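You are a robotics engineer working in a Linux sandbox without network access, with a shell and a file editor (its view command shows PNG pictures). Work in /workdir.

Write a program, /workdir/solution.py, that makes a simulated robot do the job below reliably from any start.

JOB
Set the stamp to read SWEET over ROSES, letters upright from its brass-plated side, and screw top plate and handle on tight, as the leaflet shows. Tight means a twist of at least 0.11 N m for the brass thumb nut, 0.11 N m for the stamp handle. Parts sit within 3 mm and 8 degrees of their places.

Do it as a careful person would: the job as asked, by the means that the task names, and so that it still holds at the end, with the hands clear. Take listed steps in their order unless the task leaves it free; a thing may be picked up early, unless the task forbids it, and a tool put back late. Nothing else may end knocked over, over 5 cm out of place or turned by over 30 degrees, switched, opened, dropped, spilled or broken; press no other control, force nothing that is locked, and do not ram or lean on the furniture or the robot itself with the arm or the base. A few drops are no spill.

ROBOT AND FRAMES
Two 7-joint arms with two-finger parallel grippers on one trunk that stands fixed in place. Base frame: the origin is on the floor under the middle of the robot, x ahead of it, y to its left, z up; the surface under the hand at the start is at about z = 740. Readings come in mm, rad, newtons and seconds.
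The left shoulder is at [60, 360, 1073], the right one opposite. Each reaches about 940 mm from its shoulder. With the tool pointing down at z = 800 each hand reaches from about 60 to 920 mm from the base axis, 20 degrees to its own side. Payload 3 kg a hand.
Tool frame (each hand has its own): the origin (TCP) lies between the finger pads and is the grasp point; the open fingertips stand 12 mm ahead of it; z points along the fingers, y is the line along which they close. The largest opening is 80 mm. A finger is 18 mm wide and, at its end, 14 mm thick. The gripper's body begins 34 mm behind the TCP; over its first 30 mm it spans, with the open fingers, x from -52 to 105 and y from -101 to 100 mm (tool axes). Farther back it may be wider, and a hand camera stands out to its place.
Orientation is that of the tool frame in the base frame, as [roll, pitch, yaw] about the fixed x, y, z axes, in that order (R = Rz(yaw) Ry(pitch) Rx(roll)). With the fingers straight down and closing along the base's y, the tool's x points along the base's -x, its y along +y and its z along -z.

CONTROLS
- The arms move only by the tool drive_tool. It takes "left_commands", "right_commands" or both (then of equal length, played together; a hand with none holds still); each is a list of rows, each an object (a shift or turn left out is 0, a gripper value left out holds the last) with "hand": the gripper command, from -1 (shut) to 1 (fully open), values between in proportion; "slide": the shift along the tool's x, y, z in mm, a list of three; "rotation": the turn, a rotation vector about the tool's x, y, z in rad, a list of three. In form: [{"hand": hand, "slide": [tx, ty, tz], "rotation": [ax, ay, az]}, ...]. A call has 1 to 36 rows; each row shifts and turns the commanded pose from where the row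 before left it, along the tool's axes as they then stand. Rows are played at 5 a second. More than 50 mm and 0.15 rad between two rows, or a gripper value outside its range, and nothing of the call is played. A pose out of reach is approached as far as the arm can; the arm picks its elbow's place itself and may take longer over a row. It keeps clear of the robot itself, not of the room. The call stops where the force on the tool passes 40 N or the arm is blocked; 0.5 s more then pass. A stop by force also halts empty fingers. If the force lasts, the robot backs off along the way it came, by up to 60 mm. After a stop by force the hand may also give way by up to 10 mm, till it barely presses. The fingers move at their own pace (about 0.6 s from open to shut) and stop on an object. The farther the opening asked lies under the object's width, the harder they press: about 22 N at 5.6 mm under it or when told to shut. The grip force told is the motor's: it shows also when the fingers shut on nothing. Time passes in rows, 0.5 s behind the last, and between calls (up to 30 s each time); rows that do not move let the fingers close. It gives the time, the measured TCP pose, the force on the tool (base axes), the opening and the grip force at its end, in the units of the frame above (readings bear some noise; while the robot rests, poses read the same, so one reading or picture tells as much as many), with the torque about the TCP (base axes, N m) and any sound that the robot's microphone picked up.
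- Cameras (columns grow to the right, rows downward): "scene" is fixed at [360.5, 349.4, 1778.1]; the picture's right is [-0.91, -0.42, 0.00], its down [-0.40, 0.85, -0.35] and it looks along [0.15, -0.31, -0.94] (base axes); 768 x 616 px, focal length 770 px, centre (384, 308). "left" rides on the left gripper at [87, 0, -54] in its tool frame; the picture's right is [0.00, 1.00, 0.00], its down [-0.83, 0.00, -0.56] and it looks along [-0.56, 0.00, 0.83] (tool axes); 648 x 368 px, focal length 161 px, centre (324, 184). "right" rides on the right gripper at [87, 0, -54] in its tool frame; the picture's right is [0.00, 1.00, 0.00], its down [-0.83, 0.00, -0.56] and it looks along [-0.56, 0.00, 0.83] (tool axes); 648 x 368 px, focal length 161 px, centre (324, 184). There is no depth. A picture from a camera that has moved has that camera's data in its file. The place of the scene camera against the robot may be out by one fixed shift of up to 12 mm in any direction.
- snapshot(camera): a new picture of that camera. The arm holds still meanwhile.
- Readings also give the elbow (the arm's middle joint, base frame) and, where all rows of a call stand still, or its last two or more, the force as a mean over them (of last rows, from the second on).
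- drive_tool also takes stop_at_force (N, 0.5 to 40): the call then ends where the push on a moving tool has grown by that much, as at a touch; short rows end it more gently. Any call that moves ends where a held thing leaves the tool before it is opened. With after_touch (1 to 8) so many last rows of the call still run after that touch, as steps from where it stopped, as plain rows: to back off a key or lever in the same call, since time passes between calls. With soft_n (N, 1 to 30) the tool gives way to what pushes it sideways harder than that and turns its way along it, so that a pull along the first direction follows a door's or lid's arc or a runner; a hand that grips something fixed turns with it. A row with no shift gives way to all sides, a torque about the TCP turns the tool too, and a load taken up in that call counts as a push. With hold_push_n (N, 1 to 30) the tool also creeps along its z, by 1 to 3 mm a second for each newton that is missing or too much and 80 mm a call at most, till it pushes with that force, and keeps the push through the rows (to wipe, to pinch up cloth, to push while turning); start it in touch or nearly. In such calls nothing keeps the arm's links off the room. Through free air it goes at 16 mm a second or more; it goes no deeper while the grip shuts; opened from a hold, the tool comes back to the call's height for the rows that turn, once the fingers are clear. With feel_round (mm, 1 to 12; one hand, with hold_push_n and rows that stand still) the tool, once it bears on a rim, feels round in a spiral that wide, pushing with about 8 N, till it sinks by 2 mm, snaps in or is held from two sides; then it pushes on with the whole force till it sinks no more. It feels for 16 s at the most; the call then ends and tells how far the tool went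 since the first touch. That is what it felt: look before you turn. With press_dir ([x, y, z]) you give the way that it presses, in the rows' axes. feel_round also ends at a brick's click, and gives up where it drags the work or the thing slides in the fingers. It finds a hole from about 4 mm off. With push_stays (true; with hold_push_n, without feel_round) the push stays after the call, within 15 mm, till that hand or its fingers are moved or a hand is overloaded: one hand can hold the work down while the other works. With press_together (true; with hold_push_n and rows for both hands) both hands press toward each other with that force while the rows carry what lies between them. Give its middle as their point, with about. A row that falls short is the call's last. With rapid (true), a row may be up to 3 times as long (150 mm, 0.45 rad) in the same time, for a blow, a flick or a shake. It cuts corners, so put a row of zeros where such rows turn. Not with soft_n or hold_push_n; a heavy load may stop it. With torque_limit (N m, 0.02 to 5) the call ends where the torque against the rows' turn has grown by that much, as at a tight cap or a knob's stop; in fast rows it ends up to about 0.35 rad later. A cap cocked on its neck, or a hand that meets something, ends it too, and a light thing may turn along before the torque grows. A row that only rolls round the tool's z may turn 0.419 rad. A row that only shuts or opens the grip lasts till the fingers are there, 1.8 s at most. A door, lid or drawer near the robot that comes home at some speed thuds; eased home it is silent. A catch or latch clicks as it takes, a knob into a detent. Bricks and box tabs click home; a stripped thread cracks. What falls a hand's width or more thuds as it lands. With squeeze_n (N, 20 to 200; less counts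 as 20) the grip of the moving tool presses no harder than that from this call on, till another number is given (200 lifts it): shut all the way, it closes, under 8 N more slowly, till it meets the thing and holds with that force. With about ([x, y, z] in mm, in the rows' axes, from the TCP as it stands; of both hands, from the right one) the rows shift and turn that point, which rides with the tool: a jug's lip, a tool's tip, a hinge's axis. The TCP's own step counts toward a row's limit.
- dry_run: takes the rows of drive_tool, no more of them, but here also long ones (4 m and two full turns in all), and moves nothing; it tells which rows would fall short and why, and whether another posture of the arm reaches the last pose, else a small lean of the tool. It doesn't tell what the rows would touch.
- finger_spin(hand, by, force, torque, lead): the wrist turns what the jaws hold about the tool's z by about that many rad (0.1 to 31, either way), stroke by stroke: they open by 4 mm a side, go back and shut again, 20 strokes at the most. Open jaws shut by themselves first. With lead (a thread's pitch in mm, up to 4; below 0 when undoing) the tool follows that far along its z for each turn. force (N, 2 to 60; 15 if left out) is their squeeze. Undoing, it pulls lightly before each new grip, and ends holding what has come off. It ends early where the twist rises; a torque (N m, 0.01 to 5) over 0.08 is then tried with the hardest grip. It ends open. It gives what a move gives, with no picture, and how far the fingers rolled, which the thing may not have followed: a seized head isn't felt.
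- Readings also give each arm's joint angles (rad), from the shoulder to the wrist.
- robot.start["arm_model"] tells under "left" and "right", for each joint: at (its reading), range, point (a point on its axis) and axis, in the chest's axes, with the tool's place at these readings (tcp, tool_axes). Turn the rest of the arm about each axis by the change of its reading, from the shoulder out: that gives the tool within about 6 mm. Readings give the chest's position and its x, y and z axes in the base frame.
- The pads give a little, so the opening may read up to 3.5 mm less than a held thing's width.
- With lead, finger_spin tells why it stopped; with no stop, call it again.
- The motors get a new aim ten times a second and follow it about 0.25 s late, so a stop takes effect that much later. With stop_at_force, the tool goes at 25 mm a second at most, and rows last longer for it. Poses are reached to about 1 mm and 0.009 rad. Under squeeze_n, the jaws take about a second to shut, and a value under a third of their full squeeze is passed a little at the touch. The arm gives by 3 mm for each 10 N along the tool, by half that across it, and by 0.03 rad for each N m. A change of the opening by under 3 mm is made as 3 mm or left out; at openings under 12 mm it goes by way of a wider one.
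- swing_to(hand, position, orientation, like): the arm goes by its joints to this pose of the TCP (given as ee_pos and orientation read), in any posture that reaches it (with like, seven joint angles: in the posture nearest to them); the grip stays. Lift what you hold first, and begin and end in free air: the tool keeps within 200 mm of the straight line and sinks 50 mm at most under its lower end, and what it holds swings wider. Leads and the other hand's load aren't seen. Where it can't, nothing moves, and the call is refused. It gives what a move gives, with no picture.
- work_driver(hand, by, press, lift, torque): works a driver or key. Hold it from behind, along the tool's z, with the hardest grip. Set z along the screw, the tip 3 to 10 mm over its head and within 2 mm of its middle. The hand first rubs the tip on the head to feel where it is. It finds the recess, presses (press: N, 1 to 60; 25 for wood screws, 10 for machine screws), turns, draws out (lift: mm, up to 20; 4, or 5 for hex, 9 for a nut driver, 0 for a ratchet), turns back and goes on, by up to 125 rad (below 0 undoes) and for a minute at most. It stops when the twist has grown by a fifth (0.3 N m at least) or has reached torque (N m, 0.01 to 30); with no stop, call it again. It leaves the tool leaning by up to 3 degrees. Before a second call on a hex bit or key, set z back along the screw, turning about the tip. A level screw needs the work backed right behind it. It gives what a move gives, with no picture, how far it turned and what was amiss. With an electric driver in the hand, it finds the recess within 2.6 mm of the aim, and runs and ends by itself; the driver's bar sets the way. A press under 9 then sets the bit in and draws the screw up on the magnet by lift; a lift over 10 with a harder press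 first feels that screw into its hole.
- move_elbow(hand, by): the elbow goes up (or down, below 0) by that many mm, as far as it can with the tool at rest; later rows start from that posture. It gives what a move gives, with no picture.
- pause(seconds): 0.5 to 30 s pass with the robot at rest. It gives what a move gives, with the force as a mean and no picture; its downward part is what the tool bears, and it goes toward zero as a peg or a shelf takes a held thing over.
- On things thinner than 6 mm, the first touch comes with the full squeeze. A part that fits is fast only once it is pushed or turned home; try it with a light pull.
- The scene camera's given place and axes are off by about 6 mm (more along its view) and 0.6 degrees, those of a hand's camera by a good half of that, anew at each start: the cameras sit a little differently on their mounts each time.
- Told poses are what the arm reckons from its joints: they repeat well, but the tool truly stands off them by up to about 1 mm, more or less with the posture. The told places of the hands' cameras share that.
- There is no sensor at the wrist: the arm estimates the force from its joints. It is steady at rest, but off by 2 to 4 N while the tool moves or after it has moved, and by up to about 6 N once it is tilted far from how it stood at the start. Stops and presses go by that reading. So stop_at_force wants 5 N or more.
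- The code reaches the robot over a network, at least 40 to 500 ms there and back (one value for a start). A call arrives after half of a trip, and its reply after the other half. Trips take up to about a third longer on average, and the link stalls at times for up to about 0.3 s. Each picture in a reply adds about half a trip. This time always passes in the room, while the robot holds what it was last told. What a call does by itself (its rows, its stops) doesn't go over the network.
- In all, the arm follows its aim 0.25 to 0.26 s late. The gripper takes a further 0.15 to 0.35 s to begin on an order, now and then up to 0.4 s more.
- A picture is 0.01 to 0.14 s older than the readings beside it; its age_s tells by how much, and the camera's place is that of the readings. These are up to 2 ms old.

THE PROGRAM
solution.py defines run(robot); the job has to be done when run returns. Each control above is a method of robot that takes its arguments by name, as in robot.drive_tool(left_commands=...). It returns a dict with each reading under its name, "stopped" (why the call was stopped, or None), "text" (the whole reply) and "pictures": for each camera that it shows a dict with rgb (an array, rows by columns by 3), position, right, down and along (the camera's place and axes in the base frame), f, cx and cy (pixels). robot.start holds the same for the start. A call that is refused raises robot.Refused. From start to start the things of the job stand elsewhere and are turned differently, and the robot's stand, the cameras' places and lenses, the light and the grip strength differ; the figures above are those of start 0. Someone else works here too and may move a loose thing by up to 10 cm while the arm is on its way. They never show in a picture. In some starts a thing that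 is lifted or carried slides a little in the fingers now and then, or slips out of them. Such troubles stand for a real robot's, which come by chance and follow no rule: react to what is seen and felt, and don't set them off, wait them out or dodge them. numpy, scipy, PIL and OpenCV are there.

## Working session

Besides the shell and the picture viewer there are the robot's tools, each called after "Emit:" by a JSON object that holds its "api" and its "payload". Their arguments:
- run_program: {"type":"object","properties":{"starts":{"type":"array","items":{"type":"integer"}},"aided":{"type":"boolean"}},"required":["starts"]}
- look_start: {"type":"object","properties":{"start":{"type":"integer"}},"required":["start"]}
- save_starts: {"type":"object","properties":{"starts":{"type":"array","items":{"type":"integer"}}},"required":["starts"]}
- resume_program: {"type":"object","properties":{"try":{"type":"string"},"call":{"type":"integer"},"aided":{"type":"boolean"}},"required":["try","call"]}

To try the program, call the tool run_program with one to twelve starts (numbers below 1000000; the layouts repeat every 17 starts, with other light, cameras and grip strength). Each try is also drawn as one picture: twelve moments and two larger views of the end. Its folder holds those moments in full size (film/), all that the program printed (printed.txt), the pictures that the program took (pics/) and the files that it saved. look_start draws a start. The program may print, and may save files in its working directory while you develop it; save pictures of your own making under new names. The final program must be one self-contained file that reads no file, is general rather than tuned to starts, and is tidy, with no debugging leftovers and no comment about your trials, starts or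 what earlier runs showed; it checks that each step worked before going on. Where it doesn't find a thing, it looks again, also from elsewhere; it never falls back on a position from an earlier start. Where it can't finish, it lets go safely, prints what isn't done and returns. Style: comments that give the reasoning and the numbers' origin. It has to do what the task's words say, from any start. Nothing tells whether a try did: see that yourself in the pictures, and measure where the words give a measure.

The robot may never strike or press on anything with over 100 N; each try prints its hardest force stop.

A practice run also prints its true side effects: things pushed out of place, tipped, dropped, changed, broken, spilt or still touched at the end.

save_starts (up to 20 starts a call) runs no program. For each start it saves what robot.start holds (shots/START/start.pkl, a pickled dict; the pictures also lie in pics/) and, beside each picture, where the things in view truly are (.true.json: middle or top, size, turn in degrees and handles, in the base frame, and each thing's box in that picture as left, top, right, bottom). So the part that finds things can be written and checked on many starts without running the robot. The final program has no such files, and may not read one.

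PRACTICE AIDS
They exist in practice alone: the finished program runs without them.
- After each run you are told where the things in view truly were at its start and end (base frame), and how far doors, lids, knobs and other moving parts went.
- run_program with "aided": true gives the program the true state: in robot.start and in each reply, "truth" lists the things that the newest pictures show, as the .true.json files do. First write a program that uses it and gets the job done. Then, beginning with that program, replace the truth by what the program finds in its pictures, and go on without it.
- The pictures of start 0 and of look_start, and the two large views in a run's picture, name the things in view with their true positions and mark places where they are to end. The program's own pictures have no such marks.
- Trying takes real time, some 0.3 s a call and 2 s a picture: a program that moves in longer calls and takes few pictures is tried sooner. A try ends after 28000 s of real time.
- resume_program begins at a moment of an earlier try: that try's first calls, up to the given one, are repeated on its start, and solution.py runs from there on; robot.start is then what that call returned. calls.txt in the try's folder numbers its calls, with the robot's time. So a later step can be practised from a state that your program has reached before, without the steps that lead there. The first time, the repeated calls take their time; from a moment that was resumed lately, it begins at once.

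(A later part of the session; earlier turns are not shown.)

Emit:
{"api": "run_program", "payload": {"starts": [6,15,8,13,14,0], "aided": true}}

```text
start 6: the program ran to its end; ended at 2289 s after 772 calls; force stops 0; side effects: none; picture: runs/020_start6/film.png
truly, at the start (base frame, mm): letter block middle [591.0, -89.0, 765.0], turned 97.0 degrees; letter block middle [682.0, 375.0, 765.0], turned -45.0 degrees; letter block middle [839.0, 56.0, 765.0], turned 5.0 degrees; letter block middle [723.0, 411.0, 765.0], turned -119.0 degrees; letter block middle [730.0, 503.0, 756.0], turned -87.0 degrees; letter block middle [836.0, -11.0, 765.0], turned 4.0 degrees; letter block middle [544.0, 38.0, 756.0], turned -28.0 degrees; letter block middle [662.0, 243.0, 765.0], turned 63.0 degrees; letter block middle [840.0, -130.0, 765.0], turned -151.0 degrees; letter block middle [545.0, 301.0, 749.0], turned -170.0 degrees; clear top plate middle [647.0, 140.0, 764.0], turned -90.0 degrees; brass thumb nut middle [621.0, 421.0, 756.0], turned 126.0 degrees; brass thumb nut middle [684.0, 316.0, 756.0], turned 149.0 degrees; stamp handle middle [665.0, 24.0, 763.0], turned 93.0 degrees; stamp project board middle [717.0, 140.0, 748.0], turned -90.0 degrees; stamp holder middle [772.0, 140.0, 773.0], turned -90.0 degrees
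truly, at the end (base frame, mm): letter block middle [756.0, 141.0, 767.0], turned -90.0 degrees; letter block middle [790.0, 163.0, 767.0], turned -90.0 degrees; letter block middle [790.0, 141.0, 767.0], turned -90.0 degrees; letter block middle [756.0, 119.0, 767.0], turned -90.0 degrees; letter block middle [790.0, 97.0, 767.0], turned -90.0 degrees; letter block middle [756.0, 185.0, 767.0], turned -90.0 degrees; letter block middle [756.0, 163.0, 767.0], turned -90.0 degrees; letter block middle [789.0, 185.0, 767.0], turned -90.0 degrees; letter block middle [790.0, 119.0, 767.0], turned -90.0 degrees; letter block middle [756.0, 97.0, 767.0], turned -90.0 degrees; clear top plate middle [772.0, 140.0, 790.0], turned -90.0 degrees; brass thumb nut middle [773.0, 74.0, 796.0], turned 79.0 degrees; brass thumb nut middle [772.0, 208.0, 796.0], turned 74.0 degrees; stamp handle middle [772.0, 140.0, 810.0], turned -45.0 degrees; blue t-shirt middle [589.0, -819.0, 742.0], its own corners (two of the hem, then the upper outer ends) [[334.0, -691.0, 742.0], [386.0, -1020.0, 742.0], [741.0, -1050.0, 743.0], [662.0, -552.0, 743.0]], the middle of its top edge [789.0, -787.0, 742.0], 100% lying open; floral cloth middle [844.0, -375.0, 766.0], its own corners [[887.0, -419.0, 740.0], [797.0, -513.0, 758.0], [712.0, -295.0, 740.0], [859.0, -193.0, 740.0]], 29% lying open
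At letter 1 of SWEET: the block is not where it was.
The stamp is set and screwed tight.

start 15: the program ran to its end; ended at 1679 s after 666 calls; force stops 0; side effects: none; picture: runs/020_start15/film.png
truly, at the start (base frame, mm): letter block middle [686.0, -69.0, 765.0], turned -120.0 degrees; letter block middle [826.0, 274.0, 765.0], turned -90.0 degrees; letter block middle [519.0, -54.0, 756.0], turned 116.0 degrees; letter block middle [569.0, 142.0, 756.0], turned 105.0 degrees; letter block middle [777.0, 317.0, 765.0], turned -35.0 degrees; letter block middle [629.0, -214.0, 765.0], turned -76.0 degrees; letter block middle [696.0, -149.0, 765.0], turned 165.0 degrees; letter block middle [612.0, 293.0, 765.0], turned 101.0 degrees; letter block middle [686.0, -218.0, 765.0], turned 15.0 degrees; letter block middle [649.0, 226.0, 765.0], turned 35.0 degrees; clear top plate middle [647.0, 40.0, 764.0], turned -90.0 degrees; brass thumb nut middle [525.0, -105.0, 747.0], turned -8.0 degrees; brass thumb nut middle [707.0, 372.0, 747.0], turned 15.0 degrees; stamp handle middle [604.0, -143.0, 763.0], turned 135.0 degrees; stamp project board middle [717.0, 40.0, 748.0], turned -90.0 degrees; stamp holder middle [772.0, 40.0, 773.0], turned -90.0 degrees
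truly, at the end (base frame, mm): letter block middle [754.0, 40.0, 767.0], turned -89.0 degrees; letter block middle [788.0, 62.0, 767.0], turned -90.0 degrees; letter block middle [788.0, 40.0, 767.0], turned -90.0 degrees; letter block middle [789.0, 18.0, 767.0], turned -90.0 degrees; letter block middle [789.0, -4.0, 767.0], turned -89.0 degrees; letter block middle [754.0, 83.0, 767.0], turned -90.0 degrees; letter block middle [755.0, 62.0, 767.0], turned -90.0 degrees; letter block middle [755.0, -5.0, 767.0], turned -90.0 degrees; letter block middle [755.0, 17.0, 767.0], turned -89.0 degrees; letter block middle [788.0, 84.0, 767.0], turned -89.0 degrees; clear top plate middle [771.0, 39.0, 790.0], turned -90.0 degrees; brass thumb nut middle [771.0, 107.0, 796.0], turned 12.0 degrees; brass thumb nut middle [772.0, -27.0, 796.0], turned 8.0 degrees; stamp handle middle [771.0, 39.0, 810.0], turned -45.0 degrees; floral cloth middle [844.0, -475.0, 766.0], its own corners [[887.0, -520.0, 740.0], [797.0, -614.0, 758.0], [712.0, -395.0, 740.0], [859.0, -293.0, 740.0]], 29% lying open; blue t-shirt middle [588.0, -919.0, 742.0], its own corners (two of the hem, then the upper outer ends) [[333.0, -791.0, 742.0], [385.0, -1120.0, 742.0], [741.0, -1150.0, 743.0], [662.0, -652.0, 743.0]], the middle of its top edge [788.0, -887.0, 742.0], 100% lying open
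At letter 3 of ROSES: the grip on the block failed.
At the handle: the handle slipped out of the fingers.
The stamp is set and screwed tight.

start 8: the program ran to its end; ended at 1264 s after 504 calls; force stops 0; side effects: none; picture: runs/020_start8/film.png
truly, at the start (base frame, mm): letter block middle [548.0, -262.0, 765.0], turned -40.0 degrees; letter block middle [585.0, 107.0, 765.0], turned 149.0 degrees; letter block middle [783.0, -300.0, 765.0], turned 150.0 degrees; letter block middle [647.0, 353.0, 756.0], turned -162.0 degrees; letter block middle [556.0, 258.0, 765.0], turned -168.0 degrees; letter block middle [817.0, -198.0, 756.0], turned 28.0 degrees; letter block middle [779.0, -125.0, 765.0], turned -108.0 degrees; letter block middle [602.0, 204.0, 765.0], turned 171.0 degrees; letter block middle [698.0, -296.0, 765.0], turned 107.0 degrees; letter block middle [593.0, 241.0, 765.0], turned 124.0 degrees; clear top plate middle [597.0, -10.0, 764.0], turned -90.0 degrees; brass thumb nut middle [787.0, 165.0, 756.0], turned 114.0 degrees; brass thumb nut middle [539.0, -128.0, 756.0], turned 57.0 degrees; stamp handle middle [496.0, 117.0, 753.0], turned -171.0 degrees; stamp project board middle [667.0, -10.0, 748.0], turned -90.0 degrees; stamp holder middle [722.0, -10.0, 773.0], turned -90.0 degrees
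truly, at the end (base frame, mm): letter block middle [705.0, -10.0, 767.0], turned -90.0 degrees; letter block middle [738.0, 12.0, 767.0], turned -91.0 degrees; letter block middle [738.0, -10.0, 767.0], turned -91.0 degrees; letter block middle [704.0, -32.0, 767.0], turned -90.0 degrees; letter block middle [738.0, -54.0, 767.0], turned -90.0 degrees; letter block middle [705.0, 34.0, 767.0], turned -90.0 degrees; letter block middle [705.0, 12.0, 767.0], turned -90.0 degrees; letter block middle [738.0, 33.0, 767.0], turned -91.0 degrees; letter block middle [738.0, -32.0, 767.0], turned -90.0 degrees; letter block middle [704.0, -54.0, 767.0], turned -90.0 degrees; clear top plate middle [722.0, -9.0, 790.0], turned -91.0 degrees; brass thumb nut middle [721.0, -77.0, 796.0], turned 11.0 degrees; brass thumb nut middle [722.0, 57.0, 796.0], turned 78.0 degrees; stamp handle middle [722.0, -9.0, 810.0], turned -166.0 degrees; floral cloth middle [794.0, -525.0, 766.0], its own corners [[837.0, -570.0, 740.0], [747.0, -664.0, 758.0], [662.0, -445.0, 740.0], [809.0, -343.0, 740.0]], 29% lying open
The stamp is set and screwed tight.

start 13: the program ran to its end; ended at 1331 s after 636 calls; force stops 0; side effects: none; picture: runs/020_start13/film.png
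truly, at the start (base frame, mm): letter block middle [736.0, -122.0, 765.0], turned -70.0 degrees; letter block middle [587.0, 331.0, 765.0], turned 142.0 degrees; letter block middle [549.0, -64.0, 765.0], turned -89.0 degrees; letter block middle [598.0, -44.0, 765.0], turned -164.0 degrees; letter block middle [475.0, 212.0, 756.0], turned -55.0 degrees; letter block middle [514.0, -91.0, 765.0], turned -11.0 degrees; letter block middle [811.0, -159.0, 756.0], turned 33.0 degrees; letter block middle [564.0, 383.0, 765.0], turned 162.0 degrees; letter block middle [493.0, -129.0, 765.0], turned 130.0 degrees; letter block middle [687.0, 460.0, 756.0], turned -136.0 degrees; clear top plate middle [547.0, 90.0, 764.0], turned -90.0 degrees; brass thumb nut middle [516.0, 201.0, 756.0], turned 170.0 degrees; brass thumb nut middle [558.0, -30.0, 756.0], turned 165.0 degrees; stamp handle middle [619.0, -195.0, 763.0], turned 15.0 degrees; stamp project board middle [617.0, 90.0, 748.0], turned -90.0 degrees; stamp holder middle [672.0, 90.0, 773.0], turned -90.0 degrees
truly, at the end (base frame, mm): letter block middle [653.0, 45.0, 767.0], turned -91.0 degrees; letter block middle [688.0, 111.0, 767.0], turned -91.0 degrees; letter block middle [653.0, 67.0, 767.0], turned -91.0 degrees; letter block middle [687.0, 89.0, 767.0], turned -91.0 degrees; letter block middle [687.0, 45.0, 767.0], turned -91.0 degrees; letter block middle [654.0, 133.0, 767.0], turned -91.0 degrees; letter block middle [654.0, 111.0, 767.0], turned -90.0 degrees; letter block middle [653.0, 89.0, 767.0], turned -91.0 degrees; letter block middle [687.0, 67.0, 767.0], turned -90.0 degrees; letter block middle [688.0, 133.0, 767.0], turned -91.0 degrees; clear top plate middle [671.0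, 89.0, 790.0], turned -91.0 degrees; brass thumb nut middle [670.0, 22.0, 796.0], turned 144.0 degrees; brass thumb nut middle [672.0, 156.0, 796.0], turned -176.0 degrees; stamp handle middle [671.0, 89.0, 810.0], turned 45.0 degrees; floral cloth middle [744.0, -425.0, 766.0], its own corners [[787.0, -470.0, 740.0], [697.0, -564.0, 759.0], [612.0, -345.0, 740.0], [759.0, -243.0, 740.0]], 29% lying open; blue t-shirt middle [488.0, -869.0, 742.0], its own corners (two of the hem, then the upper outer ends) [[233.0, -741.0, 742.0], [285.0, -1070.0, 742.0], [641.0, -1100.0, 743.0], [562.0, -602.0, 743.0]], the middle of its top edge [688.0, -837.0, 742.0], 100% lying open
At the right thumb nut: the thumb nut is not where it was.
The stamp is set and screwed tight.

start 14: the program ran to its end; ended at 2050 s after 1036 calls; force stops 0; side effects: none; picture: runs/020_start14/film.png
truly, at the start (base frame, mm): letter block middle [790.0, -282.0, 756.0], turned 70.0 degrees; letter block middle [508.0, 156.0, 765.0], turned 152.0 degrees; letter block middle [508.0, -154.0, 765.0], turned 176.0 degrees; letter block middle [581.0, 276.0, 765.0], turned 104.0 degrees; letter block middle [491.0, 105.0, 765.0], turned 117.0 degrees; letter block middle [629.0, -306.0, 765.0], turned 122.0 degrees; letter block middle [708.0, -299.0, 765.0], turned -44.0 degrees; letter block middle [634.0, 277.0, 765.0], turned -103.0 degrees; letter block middle [398.0, -102.0, 756.0], turned 150.0 degrees; letter block middle [736.0, 125.0, 765.0], turned -16.0 degrees; clear top plate middle [547.0, -10.0, 764.0], turned -90.0 degrees; brass thumb nut middle [726.0, 219.0, 756.0], turned 64.0 degrees; brass thumb nut middle [749.0, 305.0, 747.0], turned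 13.0 degrees; stamp handle middle [455.0, -176.0, 753.0], turned -130.0 degrees; floral cloth middle [744.0, -525.0, 766.0], its own corners [[788.0, -569.0, 740.0], [697.0, -663.0, 758.0], [612.0, -445.0, 740.0], [759.0, -343.0, 740.0]], 29% lying open; stamp holder middle [672.0, -10.0, 773.0], turned -90.0 degrees
truly, at the end (base frame, mm): letter block middle [728.0, -63.0, 769.0], turned -65.0 degrees; letter block middle [731.0, 11.0, 772.0], turned -65.0 degrees; letter block middle [740.0, -9.0, 771.0], turned -65.0 degrees; letter block middle [719.0, -43.0, 770.0], turned -65.0 degrees; letter block middle [759.0, -49.0, 769.0], turned -65.0 degrees; letter block middle [692.0, 17.0, 773.0], turned -65.0 degrees; letter block middle [701.0, -3.0, 772.0], turned -65.0 degrees; letter block middle [710.0, -23.0, 771.0], turned -65.0 degrees; letter block middle [750.0, -29.0, 770.0], turned -65.0 degrees; letter block middle [722.0, 31.0, 773.0], turned -65.0 degrees; clear top plate middle [727.0, -16.0, 794.0], turned -65.0 degrees; brass thumb nut middle [727.0, 220.0, 756.0], turned 64.0 degrees; brass thumb nut middle [698.0, 43.0, 803.0], turned 102.0 degrees; stamp handle middle [455.0, -176.0, 753.0], turned -130.0 degrees; floral cloth middle [744.0, -525.0, 766.0], its own corners [[788.0, -569.0, 740.0], [697.0, -663.0, 758.0], [612.0, -445.0, 740.0], [759.0, -343.0, 740.0]], 29% lying open
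At letter 5 of ROSES: the block slipped out of the fingers.
At the left thumb nut: the thumb nut is not on its stud.
At the left thumb nut: the fingers met something over the thumb nut.
At the left thumb nut: the fingers met something over the thumb nut.
At the left thumb nut: the fingers met something over the thumb nut.
At the left thumb nut: the fingers met something over the thumb nut.
At the left thumb nut: the fingers met something over the thumb nut.
At the left thumb nut: the fingers met something over the thumb nut.
Not done: the left thumb nut, the right thumb nut, the handle.

start 0: the program ran to its end; ended at 1429 s after 546 calls; force stops 0; side effects: none; picture: runs/020_start0/film.png
truly, at the start (base frame, mm): letter block middle [553.0, -195.0, 765.0], turned 14.0 degrees; letter block middle [730.0, 209.0, 765.0], turned 90.0 degrees; letter block middle [787.0, -242.0, 749.0], turned 18.0 degrees; letter block middle [664.0, 391.0, 756.0], turned -176.0 degrees; letter block middle [538.0, 191.0, 765.0], turned 25.0 degrees; letter block middle [412.0, -111.0, 756.0], turned -4.0 degrees; letter block middle [453.0, -154.0, 756.0], turned 135.0 degrees; letter block middle [576.0, 165.0, 765.0], turned 82.0 degrees; letter block middle [427.0, -227.0, 756.0], turned 120.0 degrees; letter block middle [543.0, 246.0, 765.0], turned -95.0 degrees; clear top plate middle [547.0, 40.0, 764.0], turned -90.0 degrees; brass thumb nut middle [470.0, -58.0, 747.0], turned 144.0 degrees; brass thumb nut middle [597.0, 329.0, 756.0], turned -45.0 degrees; stamp handle middle [698.0, -237.0, 762.0], turned 159.0 degrees; stamp holder middle [672.0, 40.0, 773.0], turned -90.0 degrees; stamp project board middle [617.0, 40.0, 748.0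], turned -90.0 degrees
truly, at the end (base frame, mm): letter block middle [654.0, 39.0, 767.0], turned -90.0 degrees; letter block middle [688.0, 61.0, 767.0], turned -90.0 degrees; letter block middle [654.0, 17.0, 767.0], turned -90.0 degrees; letter block middle [688.0, 39.0, 767.0], turned -90.0 degrees; letter block middle [688.0, -5.0, 767.0], turned -91.0 degrees; letter block middle [654.0, 84.0, 767.0], turned -90.0 degrees; letter block middle [654.0, 62.0, 767.0], turned -90.0 degrees; letter block middle [654.0, -5.0, 767.0], turned -91.0 degrees; letter block middle [688.0, 17.0, 767.0], turned -90.0 degrees; letter block middle [688.0, 83.0, 767.0], turned -90.0 degrees; clear top plate middle [671.0, 40.0, 790.0], turned -90.0 degrees; brass thumb nut middle [671.0, -27.0, 796.0], turned -136.0 degrees; brass thumb nut middle [672.0, 107.0, 796.0], turned -54.0 degrees; stamp handle middle [671.0, 40.0, 810.0], turned 45.0 degrees; floral cloth middle [744.0, -475.0, 766.0], its own corners [[788.0, -519.0, 740.0], [697.0, -613.0, 758.0], [612.0, -395.0, 740.0], [759.0, -293.0, 740.0]], 29% lying open; blue t-shirt middle [489.0, -919.0, 742.0], its own corners (two of the hem, then the upper outer ends) [[234.0, -791.0, 742.0], [286.0, -1120.0, 742.0], [641.0, -1150.0, 743.0], [562.0, -652.0, 743.0]], the middle of its top edge [689.0, -887.0, 742.0], 100% lying open
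The stamp is set and screwed tight.
```

```bash
cd /workdir; grep -n "== \|MISHAP\|survey" runs/020_start14/trace.txt | head -60; awk '/== +the top plate/{f=1} f' runs/020_start14/trace.txt | head -90 | cut -c1-260
```

```text
3:[ 61   86.5] survey [672.78  -9.22 740.  ] ['S[635 278]', 'E[582 277]', 'W[509 157]', 'S[737 126]', 'O[ 709 -298]', 'R[ 630 -305]', 'T[492 106]', 'E[ 399 -101]', 'E[ 509 -153]', 'S[ 792 -282]', 'handl~1.4[ 456 -175]', 'thumb[727 220]', 'thumb[749 306]', 'top p[548 -10]'] [array([-0.76,  0.49, -0.52]), array([-0.33, -2.12,  4.41])]
4:[ 61   86.5] ==  letter 1 of SWEET S
14:[ 86  143.1] ==  letter 2 of SWEET W
24:[110  180.5] ==  letter 3 of SWEET E
34:[136  221.5] ==  letter 4 of SWEET E
44:[162  256.5] ==  letter 5 of SWEET T
54:[185  297.5] ==  letter 1 of ROSES R
64:[210  331.5] ==  letter 2 of ROSES O
74:[234  364.4] ==  letter 3 of ROSES S
85:[263  406.3] ==  letter 4 of ROSES E
95:[285  438.9] ==  letter 5 of ROSES S
100:[295  461.7] !!! MISHAP in cross the block slipped out of the fingers
101:[369  553.9] survey [672.78  -9.13 740.  ] ['S[ 705 -136]', 'handl~1.4[ 456 -175]', 'thumb[727 220]', 'thumb[749 305]', 'top p[548  -9]'] [array([-0.67,  0.69, -0.44]), array([-0.35, -2.41,  4.27])]
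102:[369  553.9] ==  letter 5 of ROSES S
112:[394  614.4] ==  the top plate 
120:[421  650.0] ==  the left thumb nut 
143:[507 1142.7] !!! MISHAP in screw the thumb nut is not on its stud
144:[581 1235.4] survey [673.44  -8.96 740.  ] ['handl~1.4[ 455 -175]', 'thumb[728 220]', 'thumb[704  45]', 'block~1.6[739 -79]'] [array([-0.66,  0.44, -0.74]), array([-0.49, -2.49,  4.24])]
145:[581 1235.4] ==  the left thumb nut 
153:[590 1277.0] !!! MISHAP in pick the fingers met something over the thumb nut
156:[670 1377.8] survey [673.46  -8.89 740.  ] ['handl~1.4[ 455 -175]', 'thumb[728 220]', 'thumb[703  45]', 'block~1.6[739 -79]'] [array([-0.89,  0.73, -0.97]), array([-0.68, -2.44,  4.31])]
157:[670 1377.8] ==  the left thumb nut 
163:[677 1416.9] !!! MISHAP in pick the fingers met something over the thumb nut
166:[757 1519.2] survey [673.37  -8.88 740.  ] ['handl~1.4[ 455 -175]', 'thumb[728 220]', 'thumb[704  45]'] [array([-0.7 ,  0.82, -0.93]), array([-0.34, -2.46,  4.22])]
167:[757 1519.2] ==  the left thumb nut 
173:[764 1561.6] !!! MISHAP in pick the fingers met something over the thumb nut
174:[839 1660.9] survey [673.48  -8.95 740.  ] ['handl~1.4[ 455 -175]', 'thumb[728 220]', 'thumb[704  45]', 'block[726 -73]', 'block[768 -72]'] [array([-0.69,  0.71, -0.57]), array([-0.56, -2.45,  4.14])]
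175:[839 1660.9] ==  the left thumb nut 
185:[853 1726.6] !!! MISHAP in pick the fingers met something over the thumb nut
188:[935 1840.0] survey [673.51  -9.02 740.  ] ['handl~1.4[ 455 -175]', 'thumb[728 220]', 'thumb[704  46]', 'block~1.6[731 -80]'] [array([-0.69,  0.51, -0.48]), array([-0.6 , -2.63,  4.09])]
189:[935 1840.0] ==  the left thumb nut 
199:[947 1893.3] !!! MISHAP in pick the fingers met something over the thumb nut
201:[1025 2000.5] survey [673.43  -8.9  740.  ] ['handl~1.4[ 455 -175]', 'thumb[728 220]', 'thumb[704  46]', 'block[729 -67]'] [array([-0.72,  0.67, -0.59]), array([-0.31, -2.65,  4.08])]
202:[1025 2000.5] ==  the left thumb nut 
208:[1032 2041.5] !!! MISHAP in pick the fingers met something over the thumb nut
[394  614.4] ==  the top plate 
[394  614.4]   plan seat None [548.  -9. 764.] tilt 0.0 right cost 1.0 [1.57 0.  ] > [1.57 0.  ] [673.  -9.] 76.0
[397  617.0]   recog #89 (None, 0.7, array([-0.54, -0.39,  0.  ])) dz 0.10 T:plate [-0.24 -0.34  0.  ] tilt 0
[402  624.3]   picked w 57.1 miss [-0.23 -0.75 -0.3 ]
[405  627.5]   holder #90 [672.21  -8.81] 0.4 [0.7  0.77] 0.9 dz 0.63
[408  632.2]     peck [0. 0.] -> [ 0.29  0.17 12.63] True [1.9, -0.4, 0.4]
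[414  639.7]     peck [-0.6 -0.3] -> [0.09 0.27 1.03] True [1.1, 0.4, 2.5]
[421  650.0]     gap right 0.4
[421  650.0] ==  the left thumb nut 
[421  650.0]   plan seat None [749. 305. 747.] tilt 0.0 left cost 1.8 [-1.57  0.  ] > [-1.05  0.  ] [673.  59.] 36.0
[426  659.4]   recog #91 (None, np.float32(0.92), array([0.81, 0.81, 0.  ])) dz 0.38 T:b nut [-0.79 -1.05  0.  ] tilt 0
[430  666.9]   picked w 16.5 miss [-0.55  0.09 -0.22]
[433  671.2]   holder #92 [673.18  -9.94] 0.6 [0.72 0.79] -0.3 dz 0.19
[435  674.9]     peck [0. 0.] -> [-0.21 -0.42  4.61] True [-0.3, 1.8, 1.9]
[436  693.7]      * finger_spin left None ['fingers rolled: 6.283', 'strokes: 3'] [672.6, 58.7, 806.6] 26.7 
[442  705.7]     gap left 4.3
[445  773.2]      * finger_spin left None ['fingers rolled: 18.85', 'strokes: 7'] [672.1, 58.2, 803.7] 27.7 
[451  785.7]     gap left 2.0
[454  848.8]      * finger_spin left the twist at the wrist rose to the torque asked for ['fingers rolled: 12.846', 'strokes: 7'] [672.8, 57.1, 803.8] 27.7 
[460  857.6]     gap left 0.5
[463  928.5]      * finger_spin left None ['fingers rolled: 7.645', 'strokes: 10', 'ELBOW [379.0, 423.1, 1098.9]'] [673.6, 57.9, 805.7] 27.7 
[470  951.8]     gap left 0.2
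[473 1002.0]      * finger_spin left the twist at the wrist rose to the torque asked for ['fingers rolled: 3.665', 'strokes: 7'] [673.6, 58.5, 805.9] 28.4 
[479 1011.1]     gap left 0.4
[482 1071.9]      * finger_spin left the arm has no room for the strokes ['fingers rolled: 3.002', 'strokes: 10'] [673.7, 58.1, 805.7] 17.2 
[489 1093.8]     gap left 0.6
[491 1097.0]     touch in screw [1.01 0.25 2.8 ] [-2.2, 3.2, 1.4]
[492 1099.3]      * finger_spin left the grip shut on nothing ['fingers rolled: 0.0', 'strokes: 0'] [674.2, 57.2, 807.4] 0.0 
[498 1107.0]     gap left 5.2
[501 1131.4]      * finger_spin left the grip shut on nothing ['fingers rolled: 2.461', 'strokes: 2'] [672.3, 59.8, 807.9] 0.0 
[507 1142.7]     gap left None
[507 1142.7] !!! MISHAP in screw the thumb nut is not on its stud
[581 1235.4] survey [673.44  -8.96 740.  ] ['handl~1.4[ 455 -175]', 'thumb[728 220]', 'thumb[704  45]', 'block~1.6[739 -79]'] [array([-0.66,  0.44, -0.74]), array([-0.49, -2.49,  4.24])]
[581 1235.4] ==  the left thumb nut 
[581 1235.4]   plan seat None [704.  45. 796.] tilt 0.0 left cost 0.9 [-0.52  0.  ] > [-1.05  0.  ] [674.  59.] 36.0
[584 1268.4]   recog #127 (None, np.float32(0.86), array([-0.44, -5.  ,  0.  ])) dz -0.21 T:b nut [-6.46  2.78  7.  ] tilt 3
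[584 1268.4]   plan seat None [703.  40. 796.] tilt 0.0 left cost 0.9 [-1.05  0.  ] > [-1.05  0.  ] [674.  59.] 36.0
[586 1270.3]   recog #128 (None, np.float32(0.83), array([-2.19, -1.44,  0.  ])) dz 0.21 T:b nut [-4.27  4.21  7.  ] tilt 3
[586 1270.3]   plan seat None [701.  39. 796.] tilt 0.0 left cost 0.9 [-1.05  0.  ] > [-1.05  0.  ] [674.  59.] 36.0
[588 1272.3]   recog #129 (None, np.float32(0.77), array([ 0.44, -0.62,  0.  ])) dz 0.28 T:b nut [-4.71  4.84  7.  ] tilt 3
[590 1277.0]     touch in pick [0.89 0.34 5.58] [-0.2, 1.8, -0.8]
[590 1277.0] !!! MISHAP in pick the fingers met something over the thumb nut
[620 1313.8]      * swing_to left None [] [377.7, 239.4, 930.3] 79.9 [-0.312, -0.504, 0.777]
[659 1365.3]      * swing_to right None [] [387.5, -254.3, 930.7] 79.9 [-0.351, -0.482, 0.761]
[670 1377.8] survey [673.46  -8.89 740.  ] ['handl~1.4[ 455 -175]', 'thumb[728 220]', 'thumb[703  45]', 'block~1.6[739 -79]'] [array([-0.89,  0.73, -0.97]), array([-0.68, -2.44,  4.31])]
[670 1377.8] ==  the left thumb nut 
[670 1377.8]   plan seat None [703.  45. 796.] tilt 0.0 left cost 0.9 [-0.52  0.  ] > [-1.05  0.  ] [674.  59.] 36.0
[673 1411.3]   recog #164 (None, np.float32(0.84), array([-0.44, -4.81,  0.  ])) dz -0.16 T:b nut [-6.04  2.83  7.  ] tilt 3
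[673 1411.3]   plan seat None [703.  40. 796.] tilt 0.0 left cost 1.0 [-0.52  0.  ] > [-1.05  0.  ] [674.  59.] 36.0
[675 1412.6]   recog #165 (None, np.float32(0.78), array([ 2.19, -0.81,  0.  ])) dz -0.42 T:b nut [-8.23  3.64  7.  ] tilt 3
[677 1416.9]     touch in pick [0.07 0.44 5.08] [-0.2, 2.2, -0.9]
[677 1416.9] !!! MISHAP in pick the fingers met something over the thumb nut
[707 1455.3]      * swing_to left None [] [384.7, 257.4, 930.9] 79.9 [-0.298, -0.476, 0.696]
[746 1505.0]      * swing_to right None [] [394.0, -274.6, 930.7] 79.9 [-0.344, -0.452, 0.677]
[757 1519.2] survey [673.37  -8.88 740.  ] ['handl~1.4[ 455 -175]', 'thumb[728 220]', 'thumb[704  45]'] [array([-0.7 ,  0.82, -0.93]), array([-0.34, -2.46,  4.22])]
[757 1519.2] ==  the left thumb nut 
[757 1519.2]   plan seat None [704.  45. 796.] tilt 0.0 left cost 1.0 [-0.  0.] > [-1.05  0.  ] [674.  59.] 36.0
[760 1555.5]   recog #200 (None, np.float32(0.72), array([ 1.81, -2.62,  0.  ])) dz -0.40 T:b nut [-8.63  0.32  7.  ] tilt 3
[760 1555.5]   plan seat None [706.  43. 796.] tilt 0.0 left cost 1.0 [-0.  0.] > [-1.05  0.  ] [674.  59.] 36.0
[762 1556.8]   recog #201 (None, np.float32(0.79), array([-1.38,  1.19,  0.  ])) dz -0.52 T:b nut [-7.26 -0.87  7.  ] tilt 3
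[764 1561.6]     touch in pick [ 0.64 -0.07  3.48] [0.3, 0.9, -0.8]
[764 1561.6] !!! MISHAP in pick the fingers met something over the thumb nut
[839 1660.9] survey [673.48  -8.95 740.  ] ['handl~1.4[ 455 -175]', 'thumb[728 220]', 'thumb[704  45]', 'block[726 -73]', 'block[768 -72]'] [array([-0.69,  0.71, -0.57]), array([-0.56, -2.45,  4.14])]
[839 1660.9] ==  the left thumb nut 
[839 1660.9]   plan seat None [704.  45. 796.] tilt 0.0 left cost 1.0 [3.14 0.  ] > [-1.05  0.  ] [674.  59.] 36.0
[842 1698.3]   recog #236 (None, np.float32(0.53), array([-9.5 , -2.38,  0.  ])) dz 0.62 T:b nut [2.39 0.12 7.  ] tilt 3
[842 1698.3]   plan seat None [695.  43. 796.] tilt 0.0 left cost 1.2 [3.14 0.  ] > [-1.05  0.  ] [674.  59.] 36.0
[844 1700.3]   recog #237 (None, np.float32(0.77), array([-3.19,  0.  ,  0.  ])) dz 0.48 T:b nut [5.58 0.12 7.  ] tilt 3
[844 1700.3]   plan seat None [691.  43. 796.] tilt 0.0 right cost 1.2 [2.62 0.  ] > [1.57 0.  ] [674.  59.] 36.0
[848 1711.3]   recog #238 (None, np.float32(0.74), array([0.81, 3.56, 0.  ])) dz 0.65 T:b nut [ 4.77 -3.44  7.  ] tilt 3
[848 1711.3]   plan seat None [692.  46. 796.] tilt 0.0 left cost 1.2 [2.62 0.  ] > [-1.05  0.  ] [674.  59.] 36.0
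[851 1722.2]   recog #239 (None, np.float32(0.77), array([ 0.  , -0.44,  0.  ])) dz 0.63 T:b nut [ 4.77 -3.    7.  ] tilt 3
[853 1726.6]     touch in pick [ 0.77 -1.3   6.13] [-1.6, 2.6, -2.0]
[853 1726.6] !!! MISHAP in pick the fingers met something over the thumb nut
[867 1749.3]      * swing_to left None [] [548.7, 154.9, 931.6] 79.9 [0.431, 0.143, -0.035]
[924 1825.8]      * swing_to right None [] [390.3, -272.1, 930.8] 79.9 [-0.386, -0.485, 0.744]
[935 1840.0] survey [673.51  -9.02 740.  ] ['handl~1.4[ 455 -175]', 'thumb[728 220]', 'thumb[704  46]', 'block~1.6[731 -80]'] [array([-0.69,  0.51, -0.48]), array([-0.6 , -2.63,  4.09])]
[935 1840.0] ==  the left thumb nut 
[935 1840.0]   plan seat None [704.  46. 796.] tilt 0.0 left cost 1.0 [3.14 0.  ] > [-1.05  0.  ] [674.  59.] 36.0
[938 1874.7]   recog #274 (None, np.float32(0.53), array([-9.5 , -3.38,  0.  ])) dz 0.27 T:b nut [2.34 0.28 7.  ] tilt 3
[938 1874.7]   plan seat None [695.  43. 796.] tilt 0.0 left cost 1.2 [3.14 0.  ] > [-1.05  0.  ] [674.  59.] 36.0
[940 1875.9]   recog #275 (None, np.float32(0.79), array([-3.  , -0.19,  0.  ])) dz 0.56 T:b nut [5.34 0.46 7.  ] tilt 3
[940 1875.9]   plan seat None [692.  43. 796.] tilt 0.0 right cost 1.2 [2.62 0.  ] > [1.57 0.  ] [674.  59.] 36.0
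[943 1886.7]   recog #276 (None, np.float32(0.67), array([1.19, 4.19, 0.  ])) dz 0.51 T:b nut [ 4.15 -3.72  7.  ] tilt 3
[943 1886.7]   plan seat None [693.  47. 796.] tilt 0.0 right cost 1.3 [2.62 0.  ] > [1.57 0.  ] [674.  59.] 36.0
[945 1888.7]   recog #277 (None, np.float32(0.7), array([-0.62, -0.56,  0.  ])) dz 0.51 T:b nut [ 4.77 -3.16  7.  ] tilt 3
[947 1893.3]     touch in pick [ 0.07 -0.56  6.21] [0.6, 0.8, 0.5]
[947 1893.3] !!! MISHAP in pick the fingers met something over the thumb nut
[1014 1987.3]      * swing_to right None [] [376.4, -238.9, 931.5] 79.9 [-0.298, -0.508, 0.768]
[1025 2000.5] survey [673.43  -8.9  740.  ] ['handl~1.4[ 455 -175]', 'thumb[728 220]', 'thumb[704  46]', 'block[729 -67]'] [array([-0.72,  0.67, -0.59]), array([-0.31, -2.65,  4.08])]
```

View /workdir/runs/020_start14/film.png

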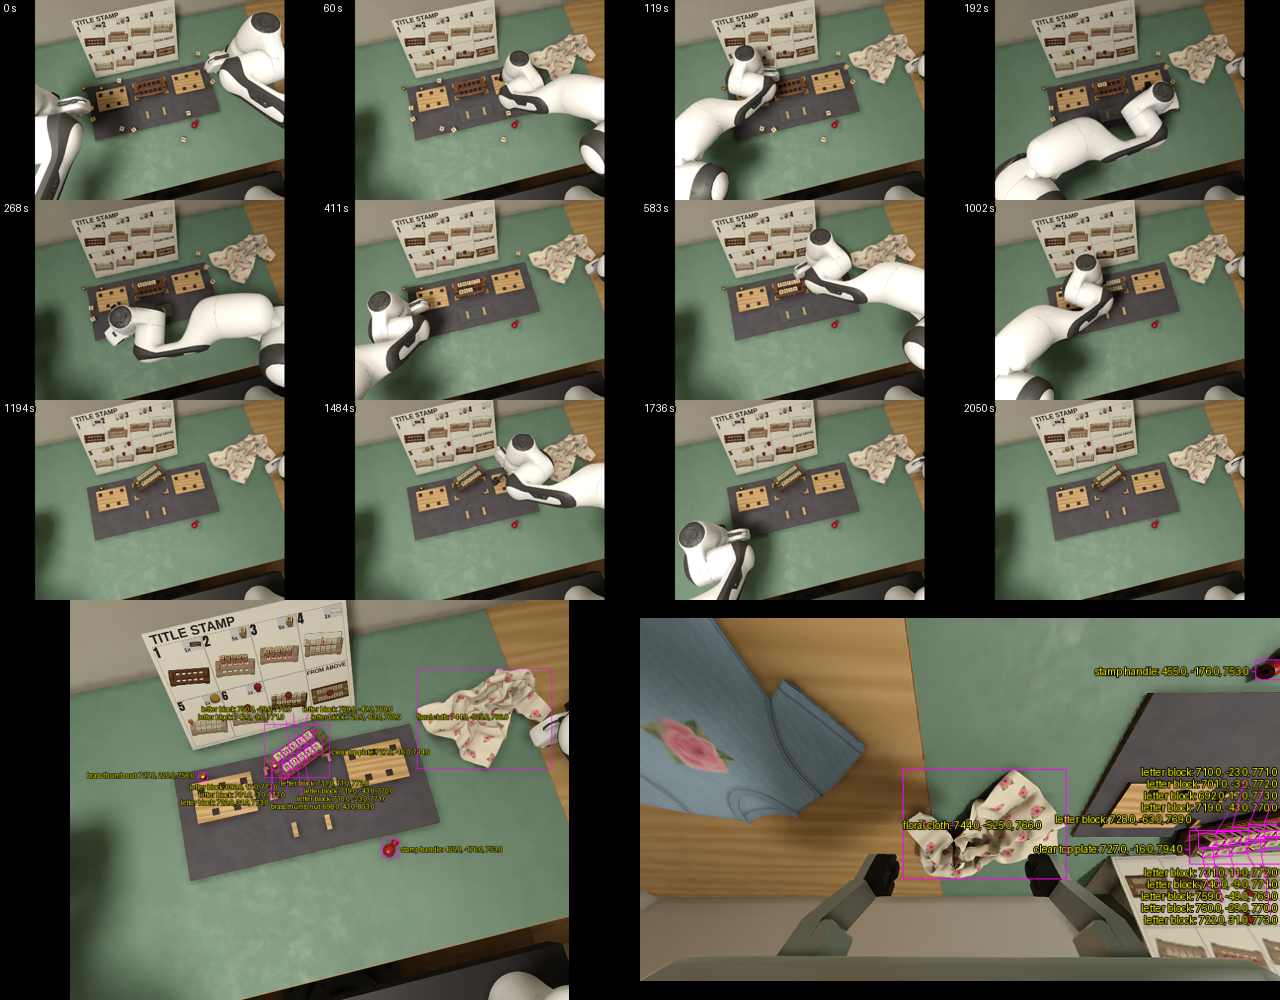

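```bash
cd /workdir; for d in runs/020_start{6,15,8,13,0} runs/018_*; do echo "## $d"; awk '/== +the left thumb/{f=1} f' $d/trace.txt | grep "finger_spin\|gap\|==" | sed -e "s/the twist at the wrist rose to the torque asked for/TORQUE/; s/fingers rolled: //; s/strokes: /n/; s/\* finger_spin//; s/'//g" | awk '{$1="";$2=""; print}' | sed -e 's/\[[0-9.]*, [-0-9.]*, [0-9.]*\]//; s/  */ /g' | tr '\n' '|' | sed 's/==/\n==/g' | cut -c1-420; echo; done
```

```text
## runs/020_start6
 
== the left thumb nut| left None [6.283, n4] 27.4| gap left 5.1| left None [18.5, n7] 27.7| gap left 3.2| left TORQUE [13.491, n7] 28.5| gap left 1.5| left TORQUE [3.246, n5] 27.4| gap left 1.6| left TORQUE [8.36, n8] 28.5| gap left 1.5| left TORQUE [6.039, n8] 28.1| gap left 1.5| left TORQUE [3.944, n7] 28.5| gap left 1.5| left TORQUE [0.663, n2] 27.7| gap left 1.5| left TORQUE [4.381, n5] 28.5| gap left 1.6| left T
== the right thumb nut| left None [6.283, n4] 26.6| gap left 5.4| left None [18.675, n7] 26.6| gap left 3.2| left TORQUE [12.462, n8] 27.7| gap left 1.5| left TORQUE [7.645, n5] 28.1| gap left 1.5| left TORQUE [8.465, n8] 28.5| gap left 1.5| left TORQUE [6.021, n4] 27.7| gap left 1.5| left TORQUE [4.625, n4] 28.1| gap left 1.4| 
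== the handle| left None [6.283, n4] 41.4| gap left 3.3| left TORQUE [12.654, n7] 41.8| gap left 1.6| left TORQUE [0.035, n2] 41.4| gap left 1.6| left TORQUE [0.035, n2] 41.4| gap left 1.5| left TORQUE [0.035, n2] 41.4| gap left 1.6| left TORQUE [0.035, n2] 41.4| gap left 1.5| left TORQUE [0.035, n2] 41.4| gap left 1.6| left TORQUE [0.035, n2] 41.4| gap left 1.7| left TORQUE [0.035, n2] 41.4| gap left 1.4|

## runs/020_start15
 
== the left thumb nut| left None [6.283, n4] 28.1| gap left 4.0| left None [18.675, n7] 28.1| gap left 1.8| left TORQUE [13.16, n7] 27.7| gap left 0.4| left TORQUE [0.035, n2] 27.1| gap left 0.3| 
== the right thumb nut| right None [6.283, n4] 28.4| gap right 4.3| right None [18.151, n7] 28.4| gap right 1.8| right TORQUE [13.526, n8] 27.7| gap right 0.4| right TORQUE [0.663, n2] 27.7| gap right 0.4| 
== the handle| 
== the handle| left None [6.283, n4] 41.6| gap left 2.2| left TORQUE [12.566, n7] 41.9| gap left 0.1| left TORQUE [0.035, n2] 41.6| gap left 0.3|

## runs/020_start8
 
== the left thumb nut| left None [6.283, n3] 27.5| gap left 4.2| left None [18.85, n7] 26.6| gap left 1.8| left TORQUE [12.636, n8] 26.8| gap left 0.2| left TORQUE [6.336, n5] 27.9| gap left 0.2| 
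== the right thumb nut| left None [6.283, n4] 26.6| gap left 4.0| left None [18.151, n7, ELBOW ] [721.3, -77.3, 803.2] 27.5| gap left 2.1| left TORQUE [13.387, n8] 27.5| gap left 0.2| left TORQUE [2.513, n5] 27.9| gap left 0.3| 
== the handle| left None [6.283, n3] 41.6| gap left 2.1| left TORQUE [12.636, n7] 41.8| gap left 0.5| left TORQUE [0.017, n2] 41.8| gap left 0.3|

## runs/020_start13
 
== the left thumb nut| left None [6.283, n3] 27.9| gap left 4.3| left None [18.85, n7] 27.9| gap left 1.9| left TORQUE [12.741, n8] 27.0| gap left 0.3| left TORQUE [0.035, n2] 27.0| gap left 0.3| 
== the right thumb nut| 
== the right thumb nut| right None [6.283, n3] 27.6| gap right 4.1| right None [18.675, n7] 27.6| gap right 1.7| right TORQUE [12.462, n8] 27.9| gap right 0.1| right TORQUE [0.192, n2] 27.9| gap right 0.2| 
== the handle| left None [6.283, n3] 41.5| gap left 2.0| left TORQUE [12.584, n8] 41.9| gap left 0.3| left TORQUE [0.035, n2] 41.5| gap left 0.3|

## runs/020_start0
 
== the left thumb nut| left None [6.283, n3] 27.7| gap left 4.2| left None [18.85, n7] 27.7| gap left 1.9| left TORQUE [13.369, n8] 26.9| gap left 0.2| left TORQUE [0.942, n2] 28.0| gap left 0.1| 
== the right thumb nut| left None [6.283, n4] 28.0| gap left 4.4| left None [18.326, n7] 28.0| gap left 1.9| left TORQUE [13.683, n7] 27.7| gap left 0.2| left TORQUE [3.438, n6] 27.7| gap left 0.3| 
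== the handle| left None [6.283, n3] 41.4| gap left 1.9| left TORQUE [12.741, n7] 41.2| gap left 0.3| left TORQUE [0.035, n2] 41.4| gap left 0.4|

## runs/018_start10
 
== the left thumb nut| left None [6.283, n3] 28.3| gap left 4.5| left None [19.024, n7] 28.5| gap left 1.9| left TORQUE [14.87, n8] 27.5| gap left 0.2| left None [7.854, n7] 28.0| gap left 0.3| left TORQUE [3.962, n5] 27.8| gap left 0.3| left TORQUE [0.768, n2] 28.0| gap left 0.1| 
== the right thumb nut| left None [6.283, n4] 27.7| gap left 4.3| left None [18.326, n7] 26.7| gap left 2.1| left TORQUE [13.125, n8] 28.5| gap left 0.3| left TORQUE [3.246, n4] 27.5| gap left 0.3| 
== the handle| left None [6.283, n4] 41.4| gap left 2.2| left TORQUE [15.254, n9] 41.6| gap left 0.5| left TORQUE [0.035, n2] 41.9| gap left 0.4|

## runs/018_start11
 
== the left thumb nut| left None [6.283, n3] 28.1| gap left 3.9| left None [18.85, n7] 27.8| gap left 1.7| left TORQUE [13.09, n7] 27.6| gap left 0.1| left TORQUE [3.211, n6] 27.8| gap left 0.1| 
== the right thumb nut| left None [6.283, n4] 26.6| gap left 4.0| left None [18.151, n7] 26.6| gap left 1.7| left TORQUE [13.404, n7] 27.6| gap left 0.1| left None [7.069, n8] 28.1| gap left 0.1| left TORQUE [0.209, n2] 28.1| gap left 0.0| left TORQUE [0.192, n2] 28.1| gap left 0.1| 
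== the handle| left None [6.283, n3] 41.5| gap left 1.6| left TORQUE [12.741, n8] 42.0| gap left 0.3| left TORQUE [0.035, n2] 41.8| gap left 0.3|

## runs/018_start12
 
== the left thumb nut| left None [6.283, n3] 27.7| gap left 4.2| left None [18.85, n7] 27.7| gap left 1.9| left TORQUE [14.347, n7] 27.4| gap left 0.4| left TORQUE [5.253, n6] 27.9| gap left 0.1| left None [7.069, n5] 27.9| gap left 0.3| left TORQUE [1.117, n2] 27.9| gap left 0.3| left TORQUE [1.1, n2] 28.1| gap left 0.3| 
== the right thumb nut| right None [6.283, n3] 27.0| gap right 3.9| right None [18.85, n7] 27.7| gap right 1.6| right TORQUE [12.636, n8] 27.4| gap right -0.1| right None [6.283, n8] 27.7| gap right -0.1| right TORQUE [0.192, n2] 28.1| gap right 0.0| right TORQUE [3.229, n5] 28.1| gap right -0.3| right TORQUE [0.209, n2] 27.9| gap right -0.2| 
== the handle| left None [6.283, n3] 41.6| gap left 2.1| left TORQUE [11.99, n6] 41.2| gap left 0.4| left TORQUE [0.035, n2] 41.8| gap left 0.5|

## runs/018_start13

## runs/018_start14

## runs/018_start15

## runs/018_start16
 
== the left thumb nut| left None [stops so far: 1, the hardest at 40 N, 6.283, n4] 28.2| gap left 3.7| left None [stops so far: 1, the hardest at 40 N, 17.802, n7] 28.2| gap left 1.5| left TORQUE [stops so far: 1, the hardest at 40 N, 14.067, n7] 27.9| gap left -0.2| left TORQUE [stops so far: 1, the hardest at 40 N, 0.855, n2] 27.7| gap left -0.4| 
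== the right thumb nut| 
== the right thumb nut| left None [stops so far: 1, the hardest at 40 N, 6.283, n4] 26.7| gap left 3.9| left None [stops so far: 1, the hardest at 40 N, 18.151, n7] 27.6| gap left 1.4| left TORQUE [stops so far: 1, the hardest at 40 N, 13.404, n7] 27.7| gap left -0.3| left TORQUE [stops so far: 1, the hardest at 40 N, 0.925, n2] 27.8| gap left -0.2| 
== the handle| left None [stops so far: 1, the hardest at 40 N, 6.283, n4] 41.5| gap left 1.5| left TORQUE [stops so far: 1, the hardest at 40 N, 12.374, n7] 41.7| gap left -0.3| left TORQUE [stops so far: 1, the hardest at 40 N, 0.035, n2] 41.7| gap left 0.0|

## runs/018_start6

## runs/018_start8

## runs/018_start9
 
== the left thumb nut| left None [6.283, n3] 26.6| gap left 4.4| left None [18.85, n7] 27.4| gap left 2.1| left TORQUE [12.636, n7] 27.0| gap left 0.4| left TORQUE [0.209, n2] 28.1| gap left 0.5| 
== the right thumb nut| left None [6.283, n4] 28.4| gap left 4.3| left None [18.151, n7, ELBOW ] [722.0, -77.4, 803.3] 28.4| gap left 2.1| left TORQUE [13.299, n7] 27.7| gap left 0.3| left TORQUE [0.75, n2] 28.1| gap left 0.4| 
== the handle| right None [6.283, n4] 41.8| gap right 2.0| right TORQUE [12.374, n7] 41.0| gap right 0.3| right TORQUE [0.035, n2] 41.8| gap right 0.5|
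```

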